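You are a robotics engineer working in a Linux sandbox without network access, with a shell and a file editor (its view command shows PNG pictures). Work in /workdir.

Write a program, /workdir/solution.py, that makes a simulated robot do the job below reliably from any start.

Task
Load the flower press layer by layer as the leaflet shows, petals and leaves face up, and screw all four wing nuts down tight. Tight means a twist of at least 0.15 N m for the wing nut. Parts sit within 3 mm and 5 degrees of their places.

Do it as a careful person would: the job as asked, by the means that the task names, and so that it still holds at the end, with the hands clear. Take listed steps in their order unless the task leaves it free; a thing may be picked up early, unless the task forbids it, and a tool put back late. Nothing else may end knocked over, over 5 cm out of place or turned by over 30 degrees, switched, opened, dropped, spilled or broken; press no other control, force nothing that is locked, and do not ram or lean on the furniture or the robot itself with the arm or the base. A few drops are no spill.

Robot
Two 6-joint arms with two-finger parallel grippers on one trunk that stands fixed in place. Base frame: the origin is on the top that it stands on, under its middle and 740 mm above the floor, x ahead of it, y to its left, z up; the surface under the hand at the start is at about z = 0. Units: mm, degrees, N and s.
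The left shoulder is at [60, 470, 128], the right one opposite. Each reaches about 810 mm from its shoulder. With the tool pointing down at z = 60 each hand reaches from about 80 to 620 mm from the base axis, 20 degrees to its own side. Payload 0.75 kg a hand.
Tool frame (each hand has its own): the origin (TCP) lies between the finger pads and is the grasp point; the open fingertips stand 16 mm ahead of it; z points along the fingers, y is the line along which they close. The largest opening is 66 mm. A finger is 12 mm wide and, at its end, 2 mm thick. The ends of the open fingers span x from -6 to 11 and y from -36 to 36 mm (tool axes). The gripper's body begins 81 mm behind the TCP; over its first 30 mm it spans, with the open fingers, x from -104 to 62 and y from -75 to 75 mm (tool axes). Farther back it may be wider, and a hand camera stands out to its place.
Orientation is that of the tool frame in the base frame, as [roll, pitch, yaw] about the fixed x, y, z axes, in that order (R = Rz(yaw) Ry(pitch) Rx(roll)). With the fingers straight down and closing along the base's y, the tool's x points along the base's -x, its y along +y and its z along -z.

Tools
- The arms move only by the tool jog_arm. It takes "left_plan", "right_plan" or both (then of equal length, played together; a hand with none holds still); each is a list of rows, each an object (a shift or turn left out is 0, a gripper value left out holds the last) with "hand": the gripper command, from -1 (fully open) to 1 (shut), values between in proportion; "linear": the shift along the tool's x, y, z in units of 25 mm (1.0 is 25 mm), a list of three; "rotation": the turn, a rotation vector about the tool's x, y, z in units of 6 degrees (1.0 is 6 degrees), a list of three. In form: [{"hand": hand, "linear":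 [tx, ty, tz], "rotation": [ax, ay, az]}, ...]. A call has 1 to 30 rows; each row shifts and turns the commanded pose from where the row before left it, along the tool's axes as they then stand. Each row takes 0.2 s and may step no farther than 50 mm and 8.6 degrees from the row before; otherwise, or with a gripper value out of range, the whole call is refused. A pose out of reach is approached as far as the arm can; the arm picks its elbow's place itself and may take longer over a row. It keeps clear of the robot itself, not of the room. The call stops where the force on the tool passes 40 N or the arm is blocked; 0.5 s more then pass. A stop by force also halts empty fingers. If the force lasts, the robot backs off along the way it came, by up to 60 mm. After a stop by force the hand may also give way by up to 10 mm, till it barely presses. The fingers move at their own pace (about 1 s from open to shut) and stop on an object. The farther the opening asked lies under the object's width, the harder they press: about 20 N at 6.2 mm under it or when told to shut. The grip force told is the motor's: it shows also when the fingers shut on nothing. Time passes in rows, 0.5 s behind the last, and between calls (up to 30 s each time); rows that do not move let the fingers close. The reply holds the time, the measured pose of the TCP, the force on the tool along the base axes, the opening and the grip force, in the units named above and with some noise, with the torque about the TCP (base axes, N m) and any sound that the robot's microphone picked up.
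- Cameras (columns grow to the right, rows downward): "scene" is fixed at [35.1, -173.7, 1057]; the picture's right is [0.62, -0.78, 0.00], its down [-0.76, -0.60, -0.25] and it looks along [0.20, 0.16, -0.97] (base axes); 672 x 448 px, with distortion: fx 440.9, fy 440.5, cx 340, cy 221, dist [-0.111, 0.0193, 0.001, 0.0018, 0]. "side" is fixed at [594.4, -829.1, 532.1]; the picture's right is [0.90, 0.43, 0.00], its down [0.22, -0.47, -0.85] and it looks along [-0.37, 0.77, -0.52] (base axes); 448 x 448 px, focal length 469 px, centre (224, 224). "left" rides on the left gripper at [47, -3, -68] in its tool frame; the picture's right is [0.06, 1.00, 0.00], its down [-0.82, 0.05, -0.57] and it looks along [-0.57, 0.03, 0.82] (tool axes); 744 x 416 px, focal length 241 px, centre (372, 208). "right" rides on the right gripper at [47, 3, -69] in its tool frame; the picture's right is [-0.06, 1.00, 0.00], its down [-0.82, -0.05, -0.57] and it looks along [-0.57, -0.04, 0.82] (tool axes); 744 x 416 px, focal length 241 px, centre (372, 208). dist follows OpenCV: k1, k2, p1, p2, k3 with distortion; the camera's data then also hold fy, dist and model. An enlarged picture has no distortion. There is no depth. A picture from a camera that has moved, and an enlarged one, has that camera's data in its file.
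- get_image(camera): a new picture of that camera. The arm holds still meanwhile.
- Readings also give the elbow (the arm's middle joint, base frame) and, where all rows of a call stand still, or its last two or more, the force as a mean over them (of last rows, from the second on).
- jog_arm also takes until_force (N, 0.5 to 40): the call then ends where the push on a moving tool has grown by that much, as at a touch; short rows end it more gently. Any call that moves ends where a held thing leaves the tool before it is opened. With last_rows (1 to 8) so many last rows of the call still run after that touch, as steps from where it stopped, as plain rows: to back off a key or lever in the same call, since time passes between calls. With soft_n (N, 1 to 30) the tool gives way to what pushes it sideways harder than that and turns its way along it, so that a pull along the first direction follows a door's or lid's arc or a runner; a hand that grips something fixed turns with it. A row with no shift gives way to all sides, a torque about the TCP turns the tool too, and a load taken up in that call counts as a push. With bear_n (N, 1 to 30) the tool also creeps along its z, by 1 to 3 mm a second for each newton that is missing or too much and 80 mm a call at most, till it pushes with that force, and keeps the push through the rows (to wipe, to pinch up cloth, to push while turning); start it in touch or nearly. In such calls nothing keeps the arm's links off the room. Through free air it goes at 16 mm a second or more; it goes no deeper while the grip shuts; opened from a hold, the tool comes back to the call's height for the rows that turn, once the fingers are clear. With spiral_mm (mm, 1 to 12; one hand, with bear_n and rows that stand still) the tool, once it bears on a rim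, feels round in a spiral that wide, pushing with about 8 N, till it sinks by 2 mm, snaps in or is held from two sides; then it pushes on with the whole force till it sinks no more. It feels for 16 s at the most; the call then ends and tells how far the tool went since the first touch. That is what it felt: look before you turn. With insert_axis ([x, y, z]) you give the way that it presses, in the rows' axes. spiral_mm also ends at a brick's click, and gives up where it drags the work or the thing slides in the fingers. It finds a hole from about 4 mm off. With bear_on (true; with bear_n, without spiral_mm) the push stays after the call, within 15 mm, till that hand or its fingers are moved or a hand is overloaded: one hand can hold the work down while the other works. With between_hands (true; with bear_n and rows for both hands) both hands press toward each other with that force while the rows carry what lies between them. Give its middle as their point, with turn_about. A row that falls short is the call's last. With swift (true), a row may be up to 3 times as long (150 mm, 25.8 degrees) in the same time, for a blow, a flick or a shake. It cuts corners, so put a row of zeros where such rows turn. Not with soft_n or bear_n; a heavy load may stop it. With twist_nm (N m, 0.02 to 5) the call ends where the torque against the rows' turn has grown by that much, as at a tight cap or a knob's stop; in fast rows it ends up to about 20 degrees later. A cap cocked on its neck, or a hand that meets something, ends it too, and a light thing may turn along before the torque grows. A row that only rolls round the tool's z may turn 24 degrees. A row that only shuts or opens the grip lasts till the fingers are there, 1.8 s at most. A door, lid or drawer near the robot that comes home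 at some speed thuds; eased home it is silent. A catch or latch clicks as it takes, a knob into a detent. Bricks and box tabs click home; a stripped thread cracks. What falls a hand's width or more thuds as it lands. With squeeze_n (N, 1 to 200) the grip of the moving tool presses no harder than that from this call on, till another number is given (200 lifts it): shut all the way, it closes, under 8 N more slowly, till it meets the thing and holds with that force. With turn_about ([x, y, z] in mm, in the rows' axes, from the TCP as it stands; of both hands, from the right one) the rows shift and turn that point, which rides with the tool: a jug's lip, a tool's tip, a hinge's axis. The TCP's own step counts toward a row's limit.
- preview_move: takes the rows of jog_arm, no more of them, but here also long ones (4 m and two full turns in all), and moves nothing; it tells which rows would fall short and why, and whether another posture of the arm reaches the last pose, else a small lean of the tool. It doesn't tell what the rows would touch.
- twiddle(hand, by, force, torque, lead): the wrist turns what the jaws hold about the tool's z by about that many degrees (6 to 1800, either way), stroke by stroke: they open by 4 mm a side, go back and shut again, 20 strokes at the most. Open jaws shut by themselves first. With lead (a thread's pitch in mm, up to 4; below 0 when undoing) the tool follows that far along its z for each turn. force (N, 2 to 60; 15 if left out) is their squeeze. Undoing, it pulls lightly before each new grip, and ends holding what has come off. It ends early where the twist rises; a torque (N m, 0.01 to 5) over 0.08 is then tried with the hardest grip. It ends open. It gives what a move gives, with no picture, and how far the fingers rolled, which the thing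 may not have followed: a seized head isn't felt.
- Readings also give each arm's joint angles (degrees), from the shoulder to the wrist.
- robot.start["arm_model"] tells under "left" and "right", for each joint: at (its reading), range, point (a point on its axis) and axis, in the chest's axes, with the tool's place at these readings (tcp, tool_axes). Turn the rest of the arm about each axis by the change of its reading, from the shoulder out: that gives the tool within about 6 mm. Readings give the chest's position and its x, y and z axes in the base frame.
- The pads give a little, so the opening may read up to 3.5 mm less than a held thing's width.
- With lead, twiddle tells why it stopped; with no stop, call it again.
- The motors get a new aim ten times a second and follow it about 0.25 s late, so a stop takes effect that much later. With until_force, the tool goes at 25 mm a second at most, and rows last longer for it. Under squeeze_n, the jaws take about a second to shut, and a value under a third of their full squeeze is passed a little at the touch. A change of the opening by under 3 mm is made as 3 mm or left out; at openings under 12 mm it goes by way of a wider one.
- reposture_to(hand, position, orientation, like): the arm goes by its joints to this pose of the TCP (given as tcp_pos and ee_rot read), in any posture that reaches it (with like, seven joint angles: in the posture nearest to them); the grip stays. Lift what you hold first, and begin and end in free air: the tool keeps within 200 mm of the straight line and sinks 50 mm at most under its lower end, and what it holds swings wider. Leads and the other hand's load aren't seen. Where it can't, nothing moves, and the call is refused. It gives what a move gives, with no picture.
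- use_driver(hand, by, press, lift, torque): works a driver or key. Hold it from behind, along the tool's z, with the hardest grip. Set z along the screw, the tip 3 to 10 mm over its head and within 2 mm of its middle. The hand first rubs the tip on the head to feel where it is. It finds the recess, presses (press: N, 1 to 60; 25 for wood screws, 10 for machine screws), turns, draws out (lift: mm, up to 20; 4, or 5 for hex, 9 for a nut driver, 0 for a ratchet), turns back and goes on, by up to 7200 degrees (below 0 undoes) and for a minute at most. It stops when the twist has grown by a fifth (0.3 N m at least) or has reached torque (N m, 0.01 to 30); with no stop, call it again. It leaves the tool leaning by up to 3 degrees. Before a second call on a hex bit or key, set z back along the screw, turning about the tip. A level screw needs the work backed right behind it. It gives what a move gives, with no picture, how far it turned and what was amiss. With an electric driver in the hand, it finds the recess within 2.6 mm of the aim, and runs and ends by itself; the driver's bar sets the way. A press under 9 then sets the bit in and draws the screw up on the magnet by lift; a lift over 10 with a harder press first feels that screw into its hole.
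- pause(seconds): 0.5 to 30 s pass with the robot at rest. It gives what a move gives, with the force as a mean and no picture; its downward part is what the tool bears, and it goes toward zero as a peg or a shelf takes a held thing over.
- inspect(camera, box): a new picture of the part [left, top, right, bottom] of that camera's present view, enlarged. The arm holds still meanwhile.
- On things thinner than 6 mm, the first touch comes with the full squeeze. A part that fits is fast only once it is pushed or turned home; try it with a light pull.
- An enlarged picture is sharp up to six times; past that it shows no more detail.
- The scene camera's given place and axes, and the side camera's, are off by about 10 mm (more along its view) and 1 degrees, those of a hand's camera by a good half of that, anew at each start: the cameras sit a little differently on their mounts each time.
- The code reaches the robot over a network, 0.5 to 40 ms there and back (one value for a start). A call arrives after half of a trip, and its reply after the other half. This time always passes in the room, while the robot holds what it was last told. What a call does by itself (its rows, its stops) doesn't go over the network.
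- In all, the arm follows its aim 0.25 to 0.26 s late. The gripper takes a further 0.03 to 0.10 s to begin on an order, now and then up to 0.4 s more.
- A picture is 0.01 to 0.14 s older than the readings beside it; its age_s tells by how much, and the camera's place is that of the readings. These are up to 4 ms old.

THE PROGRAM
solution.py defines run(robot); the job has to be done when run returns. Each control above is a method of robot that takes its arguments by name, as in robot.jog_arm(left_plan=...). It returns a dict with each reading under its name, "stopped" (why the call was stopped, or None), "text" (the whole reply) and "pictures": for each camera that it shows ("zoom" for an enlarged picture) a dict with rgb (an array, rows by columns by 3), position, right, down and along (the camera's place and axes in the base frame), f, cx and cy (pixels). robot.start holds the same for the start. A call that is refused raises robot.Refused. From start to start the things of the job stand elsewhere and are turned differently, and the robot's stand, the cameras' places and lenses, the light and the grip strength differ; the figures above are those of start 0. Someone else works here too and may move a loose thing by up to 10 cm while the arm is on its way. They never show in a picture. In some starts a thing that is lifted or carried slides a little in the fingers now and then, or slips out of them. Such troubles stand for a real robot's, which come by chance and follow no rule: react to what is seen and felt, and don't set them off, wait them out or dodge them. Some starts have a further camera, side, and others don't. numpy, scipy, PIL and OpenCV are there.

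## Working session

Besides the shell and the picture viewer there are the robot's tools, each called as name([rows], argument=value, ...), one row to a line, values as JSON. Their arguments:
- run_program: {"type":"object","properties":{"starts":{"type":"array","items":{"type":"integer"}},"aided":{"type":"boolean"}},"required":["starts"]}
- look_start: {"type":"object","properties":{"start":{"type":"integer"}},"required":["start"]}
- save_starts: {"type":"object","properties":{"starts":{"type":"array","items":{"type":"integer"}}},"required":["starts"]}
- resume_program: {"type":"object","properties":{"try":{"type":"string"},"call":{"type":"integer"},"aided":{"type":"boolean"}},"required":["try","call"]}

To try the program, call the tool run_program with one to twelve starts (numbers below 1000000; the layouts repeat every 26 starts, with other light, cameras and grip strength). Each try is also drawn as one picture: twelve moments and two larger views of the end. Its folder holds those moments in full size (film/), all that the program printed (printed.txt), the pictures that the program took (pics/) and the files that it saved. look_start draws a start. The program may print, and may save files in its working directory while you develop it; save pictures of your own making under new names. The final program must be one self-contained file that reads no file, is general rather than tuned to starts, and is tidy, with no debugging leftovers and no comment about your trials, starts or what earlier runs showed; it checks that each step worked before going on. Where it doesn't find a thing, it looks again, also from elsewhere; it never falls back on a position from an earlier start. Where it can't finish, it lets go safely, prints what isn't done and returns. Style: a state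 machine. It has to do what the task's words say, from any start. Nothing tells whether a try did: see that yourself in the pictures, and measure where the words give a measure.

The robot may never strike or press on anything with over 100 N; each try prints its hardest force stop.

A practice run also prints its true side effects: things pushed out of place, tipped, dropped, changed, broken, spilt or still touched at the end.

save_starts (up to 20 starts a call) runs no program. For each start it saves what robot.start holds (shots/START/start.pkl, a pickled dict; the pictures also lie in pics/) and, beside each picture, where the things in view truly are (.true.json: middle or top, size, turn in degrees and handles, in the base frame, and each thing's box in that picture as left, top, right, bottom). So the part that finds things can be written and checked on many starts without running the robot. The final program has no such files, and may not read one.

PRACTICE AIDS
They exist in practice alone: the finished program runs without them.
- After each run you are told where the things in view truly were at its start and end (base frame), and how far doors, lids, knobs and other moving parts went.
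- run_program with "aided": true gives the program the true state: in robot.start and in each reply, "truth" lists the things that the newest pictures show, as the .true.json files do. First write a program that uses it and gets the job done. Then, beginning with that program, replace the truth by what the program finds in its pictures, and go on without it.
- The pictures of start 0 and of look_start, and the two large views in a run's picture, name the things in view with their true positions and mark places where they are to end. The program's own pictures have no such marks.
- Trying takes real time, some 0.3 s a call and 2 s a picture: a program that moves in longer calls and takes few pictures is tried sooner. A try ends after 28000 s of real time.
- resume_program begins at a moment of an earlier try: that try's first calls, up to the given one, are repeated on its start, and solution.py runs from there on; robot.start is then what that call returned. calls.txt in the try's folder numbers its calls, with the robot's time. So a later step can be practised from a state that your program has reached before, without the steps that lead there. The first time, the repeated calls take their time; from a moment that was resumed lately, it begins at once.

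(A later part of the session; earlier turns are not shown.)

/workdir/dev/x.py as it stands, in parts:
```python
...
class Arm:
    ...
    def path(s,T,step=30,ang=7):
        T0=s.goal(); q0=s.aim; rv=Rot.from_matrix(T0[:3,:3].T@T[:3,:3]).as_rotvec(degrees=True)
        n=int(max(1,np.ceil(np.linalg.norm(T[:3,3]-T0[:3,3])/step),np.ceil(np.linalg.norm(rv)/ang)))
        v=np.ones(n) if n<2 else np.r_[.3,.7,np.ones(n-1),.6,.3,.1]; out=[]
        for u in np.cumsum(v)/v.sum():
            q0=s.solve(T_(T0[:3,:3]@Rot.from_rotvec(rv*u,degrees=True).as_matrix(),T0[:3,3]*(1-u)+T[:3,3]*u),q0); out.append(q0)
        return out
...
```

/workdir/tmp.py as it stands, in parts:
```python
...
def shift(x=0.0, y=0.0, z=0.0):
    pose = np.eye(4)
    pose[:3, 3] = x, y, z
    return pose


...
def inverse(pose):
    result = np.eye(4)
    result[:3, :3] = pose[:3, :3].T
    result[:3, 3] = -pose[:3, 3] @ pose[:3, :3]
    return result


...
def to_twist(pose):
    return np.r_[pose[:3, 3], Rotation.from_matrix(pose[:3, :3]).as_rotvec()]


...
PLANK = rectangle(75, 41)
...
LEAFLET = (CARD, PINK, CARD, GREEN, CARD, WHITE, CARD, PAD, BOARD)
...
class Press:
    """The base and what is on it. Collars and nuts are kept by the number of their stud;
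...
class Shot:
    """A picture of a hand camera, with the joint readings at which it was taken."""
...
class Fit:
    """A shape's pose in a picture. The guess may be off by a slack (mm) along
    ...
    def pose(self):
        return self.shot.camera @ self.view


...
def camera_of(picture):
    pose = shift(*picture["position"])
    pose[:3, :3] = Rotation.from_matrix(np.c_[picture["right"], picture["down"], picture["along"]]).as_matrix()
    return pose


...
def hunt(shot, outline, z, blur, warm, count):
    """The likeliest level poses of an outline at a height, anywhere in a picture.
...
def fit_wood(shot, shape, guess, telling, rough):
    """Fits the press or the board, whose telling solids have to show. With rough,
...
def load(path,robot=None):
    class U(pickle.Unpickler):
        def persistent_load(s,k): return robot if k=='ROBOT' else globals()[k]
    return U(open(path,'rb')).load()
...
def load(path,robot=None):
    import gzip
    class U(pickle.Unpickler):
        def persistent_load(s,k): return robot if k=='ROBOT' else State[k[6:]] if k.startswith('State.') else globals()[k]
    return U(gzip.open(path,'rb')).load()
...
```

run_program(starts=[347,348,349,350,351,352,353,354,355,356,357,358])

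```text
start 347: the program ran to its end; ended at 2890 s after 1957 calls; force stops 0; side effects: none; picture: runs/084_start347/film.png
truly, at the start (base frame, mm): press base middle [279.0, -42.0, 37.0], turned 86.0 degrees; press card middle [237.0, 100.0, 18.0], turned 7.0 degrees; blotter middle [398.0, 215.0, 17.0], turned 7.0 degrees; press card middle [224.0, 189.0, 18.0], turned 8.0 degrees; blotter middle [372.0, 393.0, 17.0], turned 10.0 degrees; press card middle [211.0, 278.0, 18.0], turned 10.0 degrees; blotter middle [411.0, 125.0, 17.0], turned 10.0 degrees; press card middle [198.0, 367.0, 18.0], turned 7.0 degrees; press pad middle [385.0, 304.0, 19.0], turned 8.0 degrees; top board middle [456.0, -251.0, 19.0], turned -74.0 degrees; collar middle [96.0, -283.0, 5.0], turned 150.0 degrees; collar middle [418.0, 23.0, 5.0], turned -57.0 degrees; collar middle [269.0, -362.0, 5.0], turned -107.0 degrees; collar middle [485.0, -392.0, 5.0], turned 99.0 degrees; wing nut middle [438.0, -73.0, 7.0], turned 159.0 degrees; wing nut middle [339.0, -213.0, 7.0], turned -79.0 degrees
truly, at the end (base frame, mm): press base middle [222.0, -80.0, 37.0], turned 44.0 degrees; press card middle [221.0, -79.0, 23.0], turned 43.0 degrees; blotter middle [220.0, -80.0, 26.0], turned 44.0 degrees; press card middle [221.0, -80.0, 28.0], turned 44.0 degrees; blotter middle [220.0, -79.0, 31.0], turned 44.0 degrees; press card middle [220.0, -79.0, 33.0], turned 44.0 degrees; blotter middle [221.0, -79.0, 36.0], turned -136.0 degrees; press card middle [223.0, -79.0, 38.0], turned 44.0 degrees; press pad middle [224.0, -79.0, 42.0], turned 44.0 degrees; top board middle [223.0, -80.0, 63.0], turned 44.0 degrees; collar middle [287.0, -57.0, 61.0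], turned 116.0 degrees; collar middle [158.0, -102.0, 61.0], turned 6.0 degrees; collar middle [197.0, -143.0, 60.0], turned -70.0 degrees; collar middle [248.0, -16.0, 61.0], turned 163.0 degrees; wing nut middle [286.0, -58.0, 75.0], turned 46.0 degrees; wing nut middle [247.0, -17.0, 75.0], turned -42.0 degrees
LAY_LAYER: stopped in row 9 (left hand): the held thing left the tool; the commanded pose is now the measured one
LAY_LAYER: there is no room for the hand
FETCH_PART: the wing nut is not where it was
FETCH_PART: stopped in row 1 (right hand): the held thing left the tool; the commanded pose is now the measured one
The press is loaded and screwed down.

start 348: the program ran to its end; ended at 2656 s after 1701 calls; force stops 0; side effects: none; picture: runs/084_start348/film.png
truly, at the start (base frame, mm): press base middle [274.0, -53.0, 37.0], turned -107.0 degrees; press card middle [210.0, 119.0, 18.0], turned -8.0 degrees; blotter middle [396.0, 187.0, 17.0], turned -8.0 degrees; press card middle [221.0, 208.0, 18.0], turned -7.0 degrees; blotter middle [418.0, 366.0, 17.0], turned -5.0 degrees; press card middle [232.0, 298.0, 18.0], turned -5.0 degrees; blotter middle [385.0, 98.0, 17.0], turned -5.0 degrees; press card middle [243.0, 387.0, 18.0], turned -8.0 degrees; press pad middle [407.0, 276.0, 19.0], turned -7.0 degrees; top board middle [443.0, -118.0, 19.0], turned -102.0 degrees; collar middle [380.0, 10.0, 5.0], turned -108.0 degrees; collar middle [353.0, -450.0, 5.0], turned -6.0 degrees; collar middle [279.0, -475.0, 5.0], turned 55.0 degrees; collar middle [202.0, -186.0, 5.0], turned 173.0 degrees; wing nut middle [234.0, -257.0, 7.0], turned -29.0 degrees; wing nut middle [341.0, -198.0, 7.0], turned 6.0 degrees
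truly, at the end (base frame, mm): press base middle [186.0, -98.0, 37.0], turned -129.0 degrees; press card middle [186.0, -99.0, 23.0], turned -129.0 degrees; blotter middle [187.0, -100.0, 26.0], turned 51.0 degrees; press card middle [187.0, -100.0, 28.0], turned -129.0 degrees; blotter middle [185.0, -99.0, 31.0], turned 51.0 degrees; press card middle [186.0, -100.0, 33.0], turned 51.0 degrees; blotter middle [186.0, -100.0, 36.0], turned -129.0 degrees; press card middle [188.0, -99.0, 38.0], turned 51.0 degrees; press pad middle [186.0, -100.0, 42.0], turned 51.0 degrees; top board middle [186.0, -99.0, 64.0], turned -129.0 degrees; collar middle [125.0, -129.0, 61.0], turned -35.0 degrees; collar middle [203.0, -33.0, 61.0], turned 51.0 degrees; collar middle [169.0, -164.0, 61.0], turned 111.0 degrees; collar middle [247.0, -69.0, 61.0], turned 142.0 degrees; wing nut middle [125.0, -129.0, 75.0], turned 66.0 degrees; wing nut middle [247.0, -68.0, 75.0], turned 57.0 degrees
RUN_DOWN: the press is not where it was
RUN_DOWN: the press is not where it was
The press is loaded and screwed down.

start 349: the program ran to its end; ended at 3013 s after 2057 calls; force stops 0; side effects: none; picture: runs/084_start349/film.png
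truly, at the start (base frame, mm): press base middle [315.0, -25.0, 37.0], turned -155.0 degrees; press card middle [250.0, 118.0, 18.0], turned -2.0 degrees; blotter middle [427.0, 205.0, 17.0], turned -2.0 degrees; press card middle [251.0, 208.0, 18.0], turned -1.0 degrees; blotter middle [430.0, 385.0, 17.0], turned 1.0 degrees; press card middle [253.0, 298.0, 18.0], turned 1.0 degrees; blotter middle [426.0, 115.0, 17.0], turned 1.0 degrees; press card middle [254.0, 388.0, 18.0], turned -2.0 degrees; press pad middle [429.0, 295.0, 19.0], turned -1.0 degrees; top board middle [362.0, -203.0, 19.0], turned 65.0 degrees; collar middle [463.0, -370.0, 5.0], turned -141.0 degrees; collar middle [256.0, -208.0, 5.0], turned 134.0 degrees; collar middle [458.0, -73.0, 5.0], turned 53.0 degrees; collar middle [90.0, -251.0, 5.0], turned 3.0 degrees; wing nut middle [142.0, -170.0, 7.0], turned 21.0 degrees; wing nut middle [209.0, -254.0, 7.0], turned 7.0 degrees
truly, at the end (base frame, mm): press base middle [226.0, -58.0, 37.0], turned 147.0 degrees; press card middle [226.0, -57.0, 23.0], turned 147.0 degrees; blotter middle [226.0, -57.0, 26.0], turned -33.0 degrees; press card middle [226.0, -57.0, 28.0], turned 147.0 degrees; blotter middle [226.0, -57.0, 31.0], turned 147.0 degrees; press card middle [225.0, -58.0, 33.0], turned 147.0 degrees; blotter middle [226.0, -59.0, 36.0], turned -34.0 degrees; press card middle [227.0, -58.0, 38.0], turned 147.0 degrees; press pad middle [226.0, -57.0, 42.0], turned 147.0 degrees; top board middle [227.0, -58.0, 63.0], turned -33.0 degrees; collar middle [160.0, -47.0, 61.0], turned -64.0 degrees; collar middle [263.0, -115.0, 61.0], turned 180.0 degrees; collar middle [191.0, -1.0, 61.0], turned -152.0 degrees;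 collar middle [294.0, -69.0, 61.0], turned 50.0 degrees; wing nut middle [263.0, -116.0, 75.0], turned 83.0 degrees; wing nut middle [190.0, -1.0, 75.0], turned 63.0 degrees
FETCH_PART: the wing nut has not stayed where it was put
START_NUT: the wing nut is not in the fingers as it should be
The press is loaded and screwed down.

start 350: the program ran to its end; ended at 3125 s after 2117 calls; force stops 0; side effects: none; picture: runs/084_start350/film.png
truly, at the start (base frame, mm): press base middle [313.0, 31.0, 37.0], turned 121.0 degrees; press card middle [254.0, 212.0, 18.0], turned -5.0 degrees; blotter middle [436.0, 290.0, 17.0], turned -5.0 degrees; press card middle [260.0, 302.0, 18.0], turned -4.0 degrees; blotter middle [448.0, 470.0, 17.0], turned -2.0 degrees; press card middle [267.0, 392.0, 18.0], turned -2.0 degrees; blotter middle [430.0, 201.0, 17.0], turned -2.0 degrees; press card middle [273.0, 482.0, 18.0], turned -5.0 degrees; press pad middle [442.0, 380.0, 19.0], turned -4.0 degrees; top board middle [385.0, -265.0, 19.0], turned -29.0 degrees; collar middle [104.0, -349.0, 5.0], turned 179.0 degrees; collar middle [284.0, -117.0, 5.0], turned 112.0 degrees; collar middle [80.0, -145.0, 5.0], turned 129.0 degrees; collar middle [207.0, -230.0, 5.0], turned 131.0 degrees; wing nut middle [88.0, -11.0, 7.0], turned -42.0 degrees; wing nut middle [338.0, -152.0, 7.0], turned 141.0 degrees
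truly, at the end (base frame, mm): press base middle [233.0, -58.0, 37.0], turned 144.0 degrees; press card middle [234.0, -57.0, 23.0], turned 144.0 degrees; blotter middle [232.0, -59.0, 26.0], turned -37.0 degrees; press card middle [235.0, -57.0, 28.0], turned 144.0 degrees; blotter middle [234.0, -59.0, 31.0], turned 144.0 degrees; press card middle [234.0, -57.0, 33.0], turned 144.0 degrees; blotter middle [232.0, -59.0, 36.0], turned -37.0 degrees; press card middle [235.0, -59.0, 38.0], turned -36.0 degrees; press pad middle [233.0, -59.0, 42.0], turned 144.0 degrees; top board middle [234.0, -57.0, 63.0], turned -36.0 degrees; collar middle [167.0, -44.0, 61.0], turned -88.0 degrees; collar middle [267.0, -117.0, 61.0], turned 168.0 degrees; collar middle [300.0, -72.0, 61.0], turned -163.0 degrees; collar middle [201.0, 2.0, 61.0], turned -158.0 degrees; wing nut middle [200.0, 1.0, 75.0], turned -124.0 degrees; wing nut middle [167.0, -44.0, 75.0], turned -149.0 degrees
MAKE_ROOM: the wing nut has not stayed where it was put
LAY_LAYER: stopped in row 15 (left hand): the held thing left the tool; the commanded pose is now the measured one
LAY_LAYER: stopped in row 12 (left hand): the held thing left the tool; the commanded pose is now the measured one
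LAY_LAYER: stopped in row 18 (left hand): the held thing left the tool; the commanded pose is now the measured one
FETCH_PART: the wing nut is not where it was
TIGHTEN: the nut is not to be seen on its thread
The press is loaded and screwed down.

start 351: the program ran to its end; ended at 2683 s after 1711 calls; force stops 0; side effects: none; picture: runs/084_start351/film.png
truly, at the start (base frame, mm): press base middle [397.0, -59.0, 37.0], turned 164.0 degrees; press card middle [261.0, 88.0, 18.0], turned 10.0 degrees; blotter middle [416.0, 211.0, 17.0], turned 10.0 degrees; press card middle [243.0, 176.0, 18.0], turned 11.0 degrees; blotter middle [380.0, 387.0, 17.0], turned 13.0 degrees; press card middle [225.0, 264.0, 18.0], turned 13.0 degrees; blotter middle [433.0, 122.0, 17.0], turned 13.0 degrees; press card middle [208.0, 352.0, 18.0], turned 10.0 degrees; press pad middle [398.0, 299.0, 19.0], turned 11.0 degrees; top board middle [438.0, -250.0, 19.0], turned -116.0 degrees; collar middle [212.0, -357.0, 5.0], turned 136.0 degrees; collar middle [335.0, -410.0, 5.0], turned 166.0 degrees; collar middle [226.0, -42.0, 5.0], turned 50.0 degrees; collar middle [328.0, -205.0, 5.0], turned 118.0 degrees; wing nut middle [185.0, -139.0, 7.0], turned 11.0 degrees; wing nut middle [258.0, -204.0, 7.0], turned 60.0 degrees
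truly, at the end (base frame, mm): press base middle [236.0, -64.0, 37.0], turned 147.0 degrees; press card middle [237.0, -66.0, 23.0], turned 147.0 degrees; blotter middle [236.0, -66.0, 26.0], turned 147.0 degrees; press card middle [237.0, -65.0, 28.0], turned 148.0 degrees; blotter middle [237.0, -66.0, 31.0], turned 147.0 degrees; press card middle [237.0, -66.0, 33.0], turned 147.0 degrees; blotter middle [237.0, -66.0, 36.0], turned -32.0 degrees; press card middle [237.0, -65.0, 38.0], turned 147.0 degrees; press pad middle [237.0, -64.0, 42.0], turned 147.0 degrees; top board middle [236.0, -64.0, 64.0], turned 147.0 degrees; collar middle [303.0, -75.0, 61.0], turned 161.0 degrees; collar middle [168.0, -53.0, 61.0], turned -126.0 degrees; collar middle [273.0, -121.0, 61.0], turned 112.0 degrees; collar middle [199.0, -7.0, 61.0], turned -169.0 degrees; wing nut middle [272.0, -122.0, 75.0], turned -123.0 degrees; wing nut middle [199.0, -7.0, 75.0], turned -16.0 degrees
FETCH_PART: the wing nut has not stayed where it was put
The press is loaded and screwed down.

start 352: the program ran to its end; ended at 2942 s after 1935 calls; force stops 0; side effects: none; picture: runs/084_start352/film.png
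truly, at the start (base frame, mm): press base middle [301.0, -51.0, 37.0], turned -112.0 degrees; press card middle [205.0, 131.0, 18.0], turned -8.0 degrees; blotter middle [391.0, 200.0, 17.0], turned -8.0 degrees; press card middle [216.0, 221.0, 18.0], turned -7.0 degrees; blotter middle [412.0, 379.0, 17.0], turned -5.0 degrees; press card middle [226.0, 310.0, 18.0], turned -5.0 degrees; blotter middle [380.0, 111.0, 17.0], turned -5.0 degrees; press card middle [237.0, 400.0, 18.0], turned -8.0 degrees; press pad middle [401.0, 290.0, 19.0], turned -7.0 degrees; top board middle [402.0, -330.0, 19.0], turned -105.0 degrees; collar middle [303.0, -375.0, 5.0], turned -157.0 degrees; collar middle [481.0, -34.0, 5.0], turned -109.0 degrees; collar middle [151.0, -105.0, 5.0], turned -70.0 degrees; collar middle [215.0, -477.0, 5.0], turned 21.0 degrees; wing nut middle [243.0, -187.0, 7.0], turned 20.0 degrees; wing nut middle [326.0, -212.0, 7.0], turned 167.0 degrees
truly, at the end (base frame, mm): press base middle [247.0, -61.0, 37.0], turned 156.0 degrees; press card middle [247.0, -62.0, 23.0], turned -24.0 degrees; blotter middle [248.0, -61.0, 26.0], turned 156.0 degrees; press card middle [247.0, -60.0, 28.0], turned -24.0 degrees; blotter middle [247.0, -59.0, 31.0], turned 156.0 degrees; press card middle [248.0, -61.0, 33.0], turned 156.0 degrees; blotter middle [247.0, -60.0, 36.0], turned -24.0 degrees; press card middle [248.0, -61.0, 38.0], turned 156.0 degrees; press pad middle [248.0, -62.0, 42.0], turned 156.0 degrees; top board middle [247.0, -61.0, 63.0], turned 155.0 degrees; collar middle [314.0, -61.0, 61.0], turned -104.0 degrees; collar middle [203.0, -10.0, 61.0], turned 5.0 degrees; collar middle [292.0, -113.0, 61.0], turned -52.0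 degrees; collar middle [179.0, -60.0, 61.0], turned 93.0 degrees; wing nut middle [292.0, -112.0, 75.0], turned -143.0 degrees; wing nut middle [202.0, -10.0, 75.0], turned 76.0 degrees
The press is loaded and screwed down.

start 353: the program ran to its end; ended at 2924 s after 1993 calls; force stops 0; side effects: none; picture: runs/084_start353/film.png
truly, at the start (base frame, mm): press base middle [411.0, -154.0, 37.0], turned 95.0 degrees; press card middle [200.0, 48.0, 18.0], turned -5.0 degrees; blotter middle [380.0, 128.0, 17.0], turned -5.0 degrees; press card middle [205.0, 138.0, 18.0], turned -3.0 degrees; blotter middle [391.0, 308.0, 17.0], turned -2.0 degrees; press card middle [210.0, 228.0, 18.0], turned -2.0 degrees; blotter middle [375.0, 38.0, 17.0], turned -2.0 degrees; press card middle [215.0, 318.0, 18.0], turned -5.0 degrees; press pad middle [386.0, 218.0, 19.0], turned -3.0 degrees; top board middle [475.0, -406.0, 19.0], turned -98.0 degrees; collar middle [333.0, -262.0, 5.0], turned 67.0 degrees; collar middle [128.0, -277.0, 5.0], turned -75.0 degrees; collar middle [487.0, -159.0, 5.0], turned -147.0 degrees; collar middle [273.0, -32.0, 5.0], turned -78.0 degrees; wing nut middle [324.0, -187.0, 7.0], turned -16.0 degrees; wing nut middle [225.0, -261.0, 7.0], turned 178.0 degrees
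truly, at the end (base frame, mm): press base middle [229.0, -87.0, 37.0], turned 152.0 degrees; press card middle [231.0, -88.0, 23.0], turned -27.0 degrees; blotter middle [229.0, -89.0, 26.0], turned -27.0 degrees; press card middle [229.0, -89.0, 28.0], turned -27.0 degrees; blotter middle [228.0, -88.0, 31.0], turned 152.0 degrees; press card middle [229.0, -89.0, 33.0], turned 153.0 degrees; blotter middle [229.0, -87.0, 36.0], turned -28.0 degrees; press card middle [230.0, -88.0, 38.0], turned 152.0 degrees; press pad middle [229.0, -89.0, 42.0], turned 152.0 degrees; top board middle [230.0, -87.0, 63.0], turned -28.0 degrees; collar middle [188.0, -33.0, 61.0], turned 171.0 degrees; collar middle [298.0, -91.0, 61.0], turned -83.0 degrees; collar middle [161.0, -83.0, 61.0], turned 144.0 degrees; collar middle [272.0, -140.0, 61.0], turned -29.0 degrees; wing nut middle [297.0, -92.0, 75.0], turned -38.0 degrees; wing nut middle [188.0, -34.0, 75.0], turned -22.0 degrees
SET_COLLAR: the collar is not where it was
The press is loaded and screwed down.

start 354: the program ran to its end; ended at 2940 s after 1966 calls; force stops 0; side effects: none; picture: runs/084_start354/film.png
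truly, at the start (base frame, mm): press base middle [325.0, -49.0, 37.0], turned 70.0 degrees; press card middle [266.0, 115.0, 18.0], turned -1.0 degrees; blotter middle [440.0, 207.0, 17.0], turned -1.0 degrees; press card middle [264.0, 205.0, 18.0], turned 1.0 degrees; blotter middle [438.0, 387.0, 17.0], turned 2.0 degrees; press card middle [263.0, 295.0, 18.0], turned 2.0 degrees; blotter middle [442.0, 117.0, 17.0], turned 2.0 degrees; press card middle [262.0, 385.0, 18.0], turned -1.0 degrees; press pad middle [439.0, 297.0, 19.0], turned 1.0 degrees; top board middle [374.0, -422.0, 19.0], turned -18.0 degrees; collar middle [146.0, -57.0, 5.0], turned -56.0 degrees; collar middle [180.0, -252.0, 5.0], turned -67.0 degrees; collar middle [203.0, 25.0, 5.0], turned 160.0 degrees; collar middle [265.0, -174.0, 5.0], turned -85.0 degrees; wing nut middle [381.0, -192.0, 7.0], turned 165.0 degrees; wing nut middle [75.0, -217.0, 7.0], turned 14.0 degrees
truly, at the end (base frame, mm): press base middle [223.0, -84.0, 37.0], turned 47.0 degrees; press card middle [222.0, -85.0, 23.0], turned 48.0 degrees; blotter middle [222.0, -85.0, 26.0], turned -133.0 degrees; press card middle [222.0, -84.0, 28.0], turned 47.0 degrees; blotter middle [223.0, -83.0, 31.0], turned 48.0 degrees; press card middle [222.0, -84.0, 33.0], turned 47.0 degrees; blotter middle [223.0, -83.0, 36.0], turned -133.0 degrees; press card middle [221.0, -83.0, 38.0], turned 48.0 degrees; press pad middle [222.0, -85.0, 42.0], turned 47.0 degrees; top board middle [223.0, -83.0, 63.0], turned -133.0 degrees; collar middle [245.0, -19.0, 61.0], turned 11.0 degrees; collar middle [201.0, -148.0, 61.0], turned -16.0 degrees; collar middle [160.0, -109.0, 61.0], turned -119.0 degrees; collar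 middle [286.0, -58.0, 61.0], turned -16.0 degrees; wing nut middle [160.0, -110.0, 75.0], turned 103.0 degrees; wing nut middle [286.0, -58.0, 75.0], turned 98.0 degrees
LAY_LAYER: stopped in row 4 (left hand): the held thing left the tool; the commanded pose is now the measured one
SET_COLLAR: the collar hangs aslant in the fingers
The press is loaded and screwed down.

start 355: the program ran to its end; ended at 2761 s after 1800 calls; force stops 0; side effects: none; picture: runs/084_start355/film.png
truly, at the start (base frame, mm): press base middle [427.0, -51.0, 37.0], turned -68.0 degrees; press card middle [204.0, 122.0, 18.0], turned -7.0 degrees; blotter middle [388.0, 195.0, 17.0], turned -7.0 degrees; press card middle [213.0, 211.0, 18.0], turned -5.0 degrees; blotter middle [405.0, 374.0, 17.0], turned -4.0 degrees; press card middle [221.0, 301.0, 18.0], turned -4.0 degrees; blotter middle [379.0, 105.0, 17.0], turned -4.0 degrees; press card middle [230.0, 390.0, 18.0], turned -7.0 degrees; press pad middle [396.0, 284.0, 19.0], turned -5.0 degrees; top board middle [430.0, -461.0, 19.0], turned -96.0 degrees; collar middle [483.0, -262.0, 5.0], turned 148.0 degrees; collar middle [212.0, -46.0, 5.0], turned 177.0 degrees; collar middle [311.0, -133.0, 5.0], turned -142.0 degrees; collar middle [245.0, -307.0, 5.0], turned -69.0 degrees; wing nut middle [393.0, -180.0, 7.0], turned 13.0 degrees; wing nut middle [222.0, -173.0, 7.0], turned 158.0 degrees
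truly, at the end (base frame, mm): press base middle [253.0, -60.0, 37.0], turned -29.0 degrees; press card middle [253.0, -60.0, 23.0], turned -29.0 degrees; blotter middle [254.0, -59.0, 26.0], turned 151.0 degrees; press card middle [255.0, -59.0, 28.0], turned -29.0 degrees; blotter middle [254.0, -60.0, 31.0], turned 150.0 degrees; press card middle [255.0, -60.0, 33.0], turned 150.0 degrees; blotter middle [254.0, -60.0, 36.0], turned -31.0 degrees; press card middle [253.0, -59.0, 38.0], turned 150.0 degrees; press pad middle [253.0, -59.0, 42.0], turned 151.0 degrees; top board middle [253.0, -60.0, 63.0], turned -29.0 degrees; collar middle [186.0, -54.0, 61.0], turned -141.0 degrees; collar middle [293.0, -114.0, 61.0], turned -137.0 degrees; collar middle [213.0, -6.0, 61.0], turned -61.0 degrees; collar middle [321.0, -65.0, 61.0], turned -29.0 degrees; wing nut middle [213.0, -5.0, 75.0], turned -1.0 degrees; wing nut middle [294.0, -114.0, 75.0], turned -56.0 degrees
FETCH_PART: the wing nut has not stayed where it was put
TIGHTEN: the fingers are not on the nut
The press is loaded and screwed down.

start 356: the program ran to its end; ended at 3687 s after 2475 calls; force stops 0; side effects: none; picture: runs/084_start356/film.png
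truly, at the start (base frame, mm): press base middle [326.0, -38.0, 37.0], turned -154.0 degrees; press card middle [190.0, 132.0, 18.0], turned -13.0 degrees; blotter middle [380.0, 186.0, 17.0], turned -13.0 degrees; press card middle [207.0, 220.0, 18.0], turned -11.0 degrees; blotter middle [414.0, 363.0, 17.0], turned -10.0 degrees; press card middle [224.0, 308.0, 18.0], turned -10.0 degrees; blotter middle [362.0, 98.0, 17.0], turned -10.0 degrees; press card middle [241.0, 397.0, 18.0], turned -13.0 degrees; press pad middle [397.0, 275.0, 19.0], turned -11.0 degrees; top board middle [437.0, -308.0, 19.0], turned -88.0 degrees; collar middle [312.0, -327.0, 5.0], turned -71.0 degrees; collar middle [447.0, -69.0, 5.0], turned 69.0 degrees; collar middle [386.0, -169.0, 5.0], turned -97.0 degrees; collar middle [446.0, -140.0, 5.0], turned 172.0 degrees; wing nut middle [140.0, -199.0, 7.0], turned 72.0 degrees; wing nut middle [309.0, -384.0, 7.0], turned -78.0 degrees
truly, at the end (base frame, mm): press base middle [234.0, -31.0, 37.0], turned 159.0 degrees; press card middle [234.0, -32.0, 23.0], turned -21.0 degrees; blotter middle [235.0, -30.0, 26.0], turned 159.0 degrees; press card middle [234.0, -31.0, 28.0], turned 159.0 degrees; blotter middle [235.0, -31.0, 31.0], turned 159.0 degrees; press card middle [235.0, -31.0, 33.0], turned 159.0 degrees; blotter middle [233.0, -29.0, 36.0], turned -21.0 degrees; press card middle [234.0, -32.0, 38.0], turned 161.0 degrees; press pad middle [234.0, -31.0, 42.0], turned 161.0 degrees; top board middle [234.0, -30.0, 63.0], turned -21.0 degrees; collar middle [166.0, -35.0, 61.0], turned 5.0 degrees; collar middle [186.0, 17.0, 61.0], turned -50.0 degrees; collar middle [282.0, -78.0, 61.0], turned -5.0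 degrees; collar middle [303.0, -26.0, 61.0], turned -142.0 degrees; wing nut middle [282.0, -79.0, 75.0], turned 68.0 degrees; wing nut middle [302.0, -27.0, 75.0], turned 17.0 degrees
SIGHT_PRESS: the card does not lie in its place
LAY_LAYER: the card is not where it was
LAY_LAYER: the pad is not in the fingers as it should be
FETCH_PART: the wing nut has not stayed where it was put
FETCH_PART: the wing nut is not where it was
FETCH_PART: stopped in row 4 (right hand): the held thing left the tool; the commanded pose is now the measured one
The press is loaded and screwed down.

start 357: the program ran to its end; ended at 2739 s after 1833 calls; force stops 0; side effects: none; picture: runs/084_start357/film.png
truly, at the start (base frame, mm): press base middle [367.0, -22.0, 37.0], turned -10.0 degrees; press card middle [215.0, 93.0, 18.0], turned 1.0 degrees; blotter middle [387.0, 191.0, 17.0], turned 1.0 degrees; press card middle [211.0, 183.0, 18.0], turned 2.0 degrees; blotter middle [379.0, 370.0, 17.0], turned 4.0 degrees; press card middle [207.0, 273.0, 18.0], turned 4.0 degrees; blotter middle [390.0, 101.0, 17.0], turned 4.0 degrees; press card middle [203.0, 363.0, 18.0], turned 1.0 degrees; press pad middle [383.0, 280.0, 19.0], turned 2.0 degrees; top board middle [269.0, -514.0, 19.0], turned 21.0 degrees; collar middle [118.0, -262.0, 5.0], turned -98.0 degrees; collar middle [220.0, -202.0, 5.0], turned 78.0 degrees; collar middle [204.0, -348.0, 5.0], turned -107.0 degrees; collar middle [247.0, -110.0, 5.0], turned 80.0 degrees; wing nut middle [263.0, -163.0, 7.0], turned -164.0 degrees; wing nut middle [188.0, -258.0, 7.0], turned -148.0 degrees
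truly, at the end (base frame, mm): press base middle [262.0, -42.0, 37.0], turned -20.0 degrees; press card middle [262.0, -41.0, 23.0], turned 160.0 degrees; blotter middle [261.0, -41.0, 26.0], turned 160.0 degrees; press card middle [262.0, -41.0, 28.0], turned 160.0 degrees; blotter middle [263.0, -43.0, 31.0], turned 160.0 degrees; press card middle [263.0, -42.0, 33.0], turned 161.0 degrees; blotter middle [262.0, -42.0, 36.0], turned -21.0 degrees; press card middle [261.0, -43.0, 38.0], turned 161.0 degrees; press pad middle [261.0, -42.0, 42.0], turned 160.0 degrees; top board middle [262.0, -42.0, 63.0], turned 160.0 degrees; collar middle [329.0, -36.0, 61.0], turned -50.0 degrees; collar middle [213.0, 5.0, 61.0], turned 144.0 degrees; collar middle [194.0, -47.0, 61.0], turned -89.0 degrees; collar middle [311.0, -89.0, 61.0], turned 127.0 degrees; wing nut middle [311.0, -89.0, 75.0], turned -22.0 degrees; wing nut middle [213.0, 5.0, 75.0], turned 37.0 degrees
The press is loaded and screwed down.

start 358: the program ran to its end; ended at 3591 s after 2462 calls; force stops 0; side effects: none; picture: runs/084_start358/film.png
truly, at the start (base frame, mm): press base middle [249.0, 58.0, 37.0], turned -128.0 degrees; press card middle [224.0, 233.0, 18.0], turned -10.0 degrees; blotter middle [411.0, 297.0, 17.0], turned -10.0 degrees; press card middle [237.0, 322.0, 18.0], turned -8.0 degrees; blotter middle [437.0, 475.0, 17.0], turned -7.0 degrees; press card middle [250.0, 411.0, 18.0], turned -7.0 degrees; blotter middle [398.0, 208.0, 17.0], turned -7.0 degrees; press card middle [263.0, 501.0, 18.0], turned -10.0 degrees; press pad middle [424.0, 386.0, 19.0], turned -8.0 degrees; top board middle [459.0, -231.0, 19.0], turned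 -177.0 degrees; collar middle [431.0, -123.0, 5.0], turned -130.0 degrees; collar middle [174.0, -165.0, 5.0], turned -40.0 degrees; collar middle [508.0, -67.0, 5.0], turned -105.0 degrees; collar middle [412.0, -77.0, 5.0], turned 77.0 degrees; wing nut middle [298.0, -150.0, 7.0], turned -25.0 degrees; wing nut middle [300.0, -201.0, 7.0], turned -23.0 degrees
truly, at the end (base frame, mm): press base middle [245.0, -49.0, 37.0], turned 158.0 degrees; press card middle [245.0, -48.0, 23.0], turned 158.0 degrees; blotter middle [244.0, -49.0, 26.0], turned 158.0 degrees; press card middle [246.0, -49.0, 28.0], turned 157.0 degrees; blotter middle [245.0, -49.0, 31.0], turned -21.0 degrees; press card middle [246.0, -48.0, 33.0], turned 158.0 degrees; blotter middle [244.0, -49.0, 35.0], turned 157.0 degrees; press card middle [246.0, -49.0, 38.0], turned 158.0 degrees; press pad middle [247.0, -49.0, 42.0], turned 158.0 degrees; top board middle [246.0, -49.0, 63.0], turned -23.0 degrees; collar middle [199.0, 1.0, 61.0], turned 140.0 degrees; wing nut middle [177.0, -51.0, 75.0], turned -163.0 degrees; wing nut middle [292.0, -98.0, 74.0], turned 20.0 degrees; wing nut middle [199.0, 1.0, 75.0], turned 68.0 degrees; slat board middle [331.0, 354.0, 8.0], turned -98.0 degrees; rose head middle [262.0, -860.0, 47.0], turned -19.0 degrees
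LAY_LAYER: stopped in row 11 (left hand): the held thing left the tool; the commanded pose is now the measured one
LAY_LAYER: the green blotter is not in the fingers as it should be
LAY_LAYER: the top board is not in the fingers as it should be
FETCH_PART: the wing nut is not where it was
FETCH_PART: stopped in row 5 (right hand): the held thing left the tool; the commanded pose is now the measured one
FETCH_PART: the wing nut is not in the fingers as it should be
The press is loaded and screwed down.
```

```bash
cd /workdir; cmp solution.py runs/084_start358/solution.py && echo same; for s in $(seq 347 358); do echo -n "$s:$(ls runs/084_start$s/pics 2>/dev/null | wc -l)/$(ls runs/084_start$s/film 2>/dev/null | wc -l) "; done; echo; ls runs/084_start358/film; python3 -c "
import cv2; print(cv2.imread('runs/084_start358/film.png').shape)"
```

```text
same
347:812/12 348:738/12 349:784/12 350:898/12 351:686/12 352:724/12 353:752/12 354:756/12 355:736/12 356:922/12 357:682/12 358:1000/12 
00_0s.png
01_88s.png
02_158s.png
03_317s.png
04_615s.png
05_945s.png
06_1170s.png
07_1604s.png
08_2195s.png
09_2845s.png
10_3153s.png
11_3591s.png
(1000, 1280, 3)
```

View /workdir/runs/084_start358/film.png

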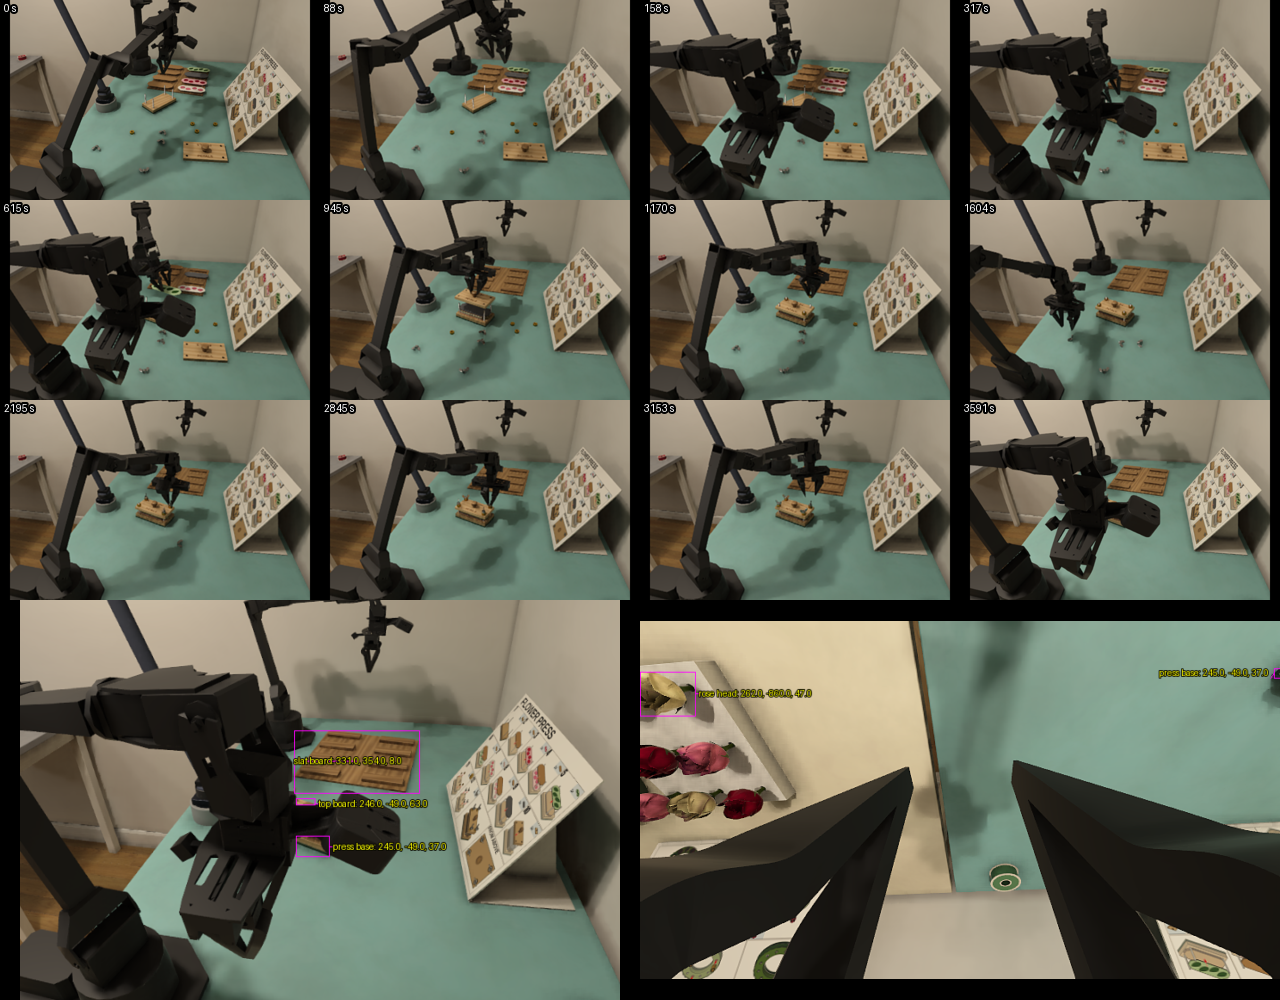

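```bash
cd /workdir; cat > dev/o5.py <<'EOF'
import json,glob,os,sys
np.set_printoptions(precision=1,suppress=True,linewidth=200)
def pic(run,n):
    f=f'/workdir/runs/{run}/pics/{n:03d}_zoom'; j=json.load(open(f+'.json')); j['rgb']=cv2.imread(f+'.png')[...,::-1].copy()
    return Shot(j,None,camera_of(j))
rows=[];ends=[]
for st in range(347,359):
    run=f'084_start{st}'
    num=lambda pat: sorted(int(os.path.basename(f).split('_')[0]) for f in glob.glob(f'/workdir/runs/{run}/pics/*_{pat}.png'))
    names,lefts=num('zoom'),num('left')
    pairs=[n for n in names if n+1 in names and any(n-k in lefts for k in (5,6,7,8)) and n+2 not in names and n-1 not in names]
    ims=[]
    for n in pairs:
        s=pic(run,n+1)
        ims.append((n,cv2.resize(s.rgb[...,::-1],(186,104),interpolation=cv2.INTER_AREA)))
    print(st,len(pairs),pairs)
    row=np.zeros((104,186*10,3),np.uint8)
    for k,(n,im) in enumerate(ims[-10:]):
        im=im.copy(); cv2.putText(im,f'{st} {n}',(2,11),0,.4,(0,0,255),1); row[:,186*k:186*(k+1)]=im
    rows.append(row)
    last=[n for n in names if n+1 in names][-1]
    im=cv2.resize(pic(run,last).rgb[...,::-1],None,fx=.62,fy=.62,interpolation=cv2.INTER_AREA); cv2.putText(im,f'{st} {last}',(2,14),0,.5,(0,0,255),1); ends.append(im)
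cv2.imwrite('v/a.jpg',np.vstack(rows))
cv2.imwrite('v/b.jpg',np.vstack([np.hstack(ends[k:k+4]) for k in (0,4,8)]))
EOF
cat solution.py dev/o5.py > tmp.py; python3 tmp.py
```

```text
347 2 [410, 518]
348 8 [247, 284, 321, 363, 407, 452, 491, 531]
349 8 [233, 273, 311, 360, 395, 433, 471, 514]
350 7 [399, 434, 468, 548, 583, 607, 793]
351 8 [257, 294, 331, 377, 415, 450, 486, 524]
352 8 [262, 301, 338, 381, 413, 462, 512, 564]
353 1 [602]
354 7 [313, 351, 388, 431, 467, 506, 604]
355 8 [284, 326, 368, 408, 445, 481, 525, 567]
356 4 [259, 297, 339, 485]
357 7 [242, 280, 317, 354, 392, 464, 499]
358 8 [236, 274, 311, 397, 454, 490, 527, 564]
```

```bash
cd /workdir; cat > dev/o6.py <<'EOF'
import json,glob,os,sys
np.set_printoptions(precision=1,suppress=True,linewidth=200)
def pic(run,n):
    f=f'/workdir/runs/{run}/pics/{n:03d}_zoom'; j=json.load(open(f+'.json')); j['rgb']=cv2.imread(f+'.png')[...,::-1].copy()
    return Shot(j,None,camera_of(j))
rows=[]
for st in map(int,sys.argv[2:]):
    run=f'084_start{st}'
    num=lambda pat: sorted(int(os.path.basename(f).split('_')[0]) for f in glob.glob(f'/workdir/runs/{run}/pics/*_{pat}.png'))
    names=num('zoom')
    def is_left(n):
        j=json.load(open(f'/workdir/runs/{run}/pics/{n:03d}_zoom.json')); return j['along'][1]<-0.2 and j['position'][2]>190
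    pairs=[n for n in names if n+1 in names and n+2 not in names and n-1 not in names and n<900 and is_left(n)]
    seen={}
    for n in pairs:
        s=pic(run,n+1); s.clear[330:]=0
        guesses=hunt(s,PLANK,15,7,True,2)
        if not guesses: continue
        f=max((fit_wood(s,Press(LEAFLET[:3]).shape,g,range(2,6),True) for g in guesses),key=lambda f:f.score)
        if f.score<0.6: continue
        best=None
        for k in range(1,9):
            p=Press(LEAFLET[:k]); h=Fit(s,p.shape,f.pose,0,0,(5,5,2,3))
            g=Fit(s,LEAFLET[k-1].shape,h.pose@shift(z=Press(LEAFLET[:k-1]).top),4,2,(2,.4,.5,2))
            if best is None or g.score+h.score>best[0]: best=(g.score+h.score,k,h,g)
        _,k,h,g=best
        if g.score>0.6: seen[n]=(k,to_twist(inverse(h.pose)@g.pose),s)
    print(st,' '.join('%d:%.1f'%(n,np.hypot(*o[:2])) for n,(k,o,s) in seen.items()),flush=True)
    row=np.zeros((104,186*11,3),np.uint8)
    for i,(n,(k,o,s)) in enumerate(list(seen.items())[:11]):
        im=cv2.resize(s.rgb[...,::-1],(186,104),interpolation=cv2.INTER_AREA); cv2.putText(im,f'{st} {n}',(2,11),0,.4,(0,0,255),1); row[:,186*i:186*(i+1)]=im
    rows.append(row)
cv2.imwrite(sys.argv[1],np.vstack(rows))
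EOF
cat solution.py dev/o6.py > tmp.py; export OMP_NUM_THREADS=1 OPENBLAS_NUM_THREADS=1; (timeout 500 python3 tmp.py v/c1.png 347 348 349 350 351 352 > /tmp/o1.txt 2>&1 &  timeout 500 python3 tmp.py v/c2.png 353 354 355 356 357 358 > /tmp/o2.txt 2>&1; wait); cat /tmp/o1.txt /tmp/o2.txt; python3 -c "
import cv2,numpy as np; cv2.imwrite('v/a.jpg',np.vstack([cv2.imread('v/c1.png'),cv2.imread('v/c2.png')]))"
```

```text
347 222:2.6 456:3.5
348 
349 
350 607:1.0 705:1.2
351 
352 
353 
354 549:1.7
355 
356 493:2.0 516:2.8 529:2.6 599:2.8
357 
358 336:0.6 397:0.6
```

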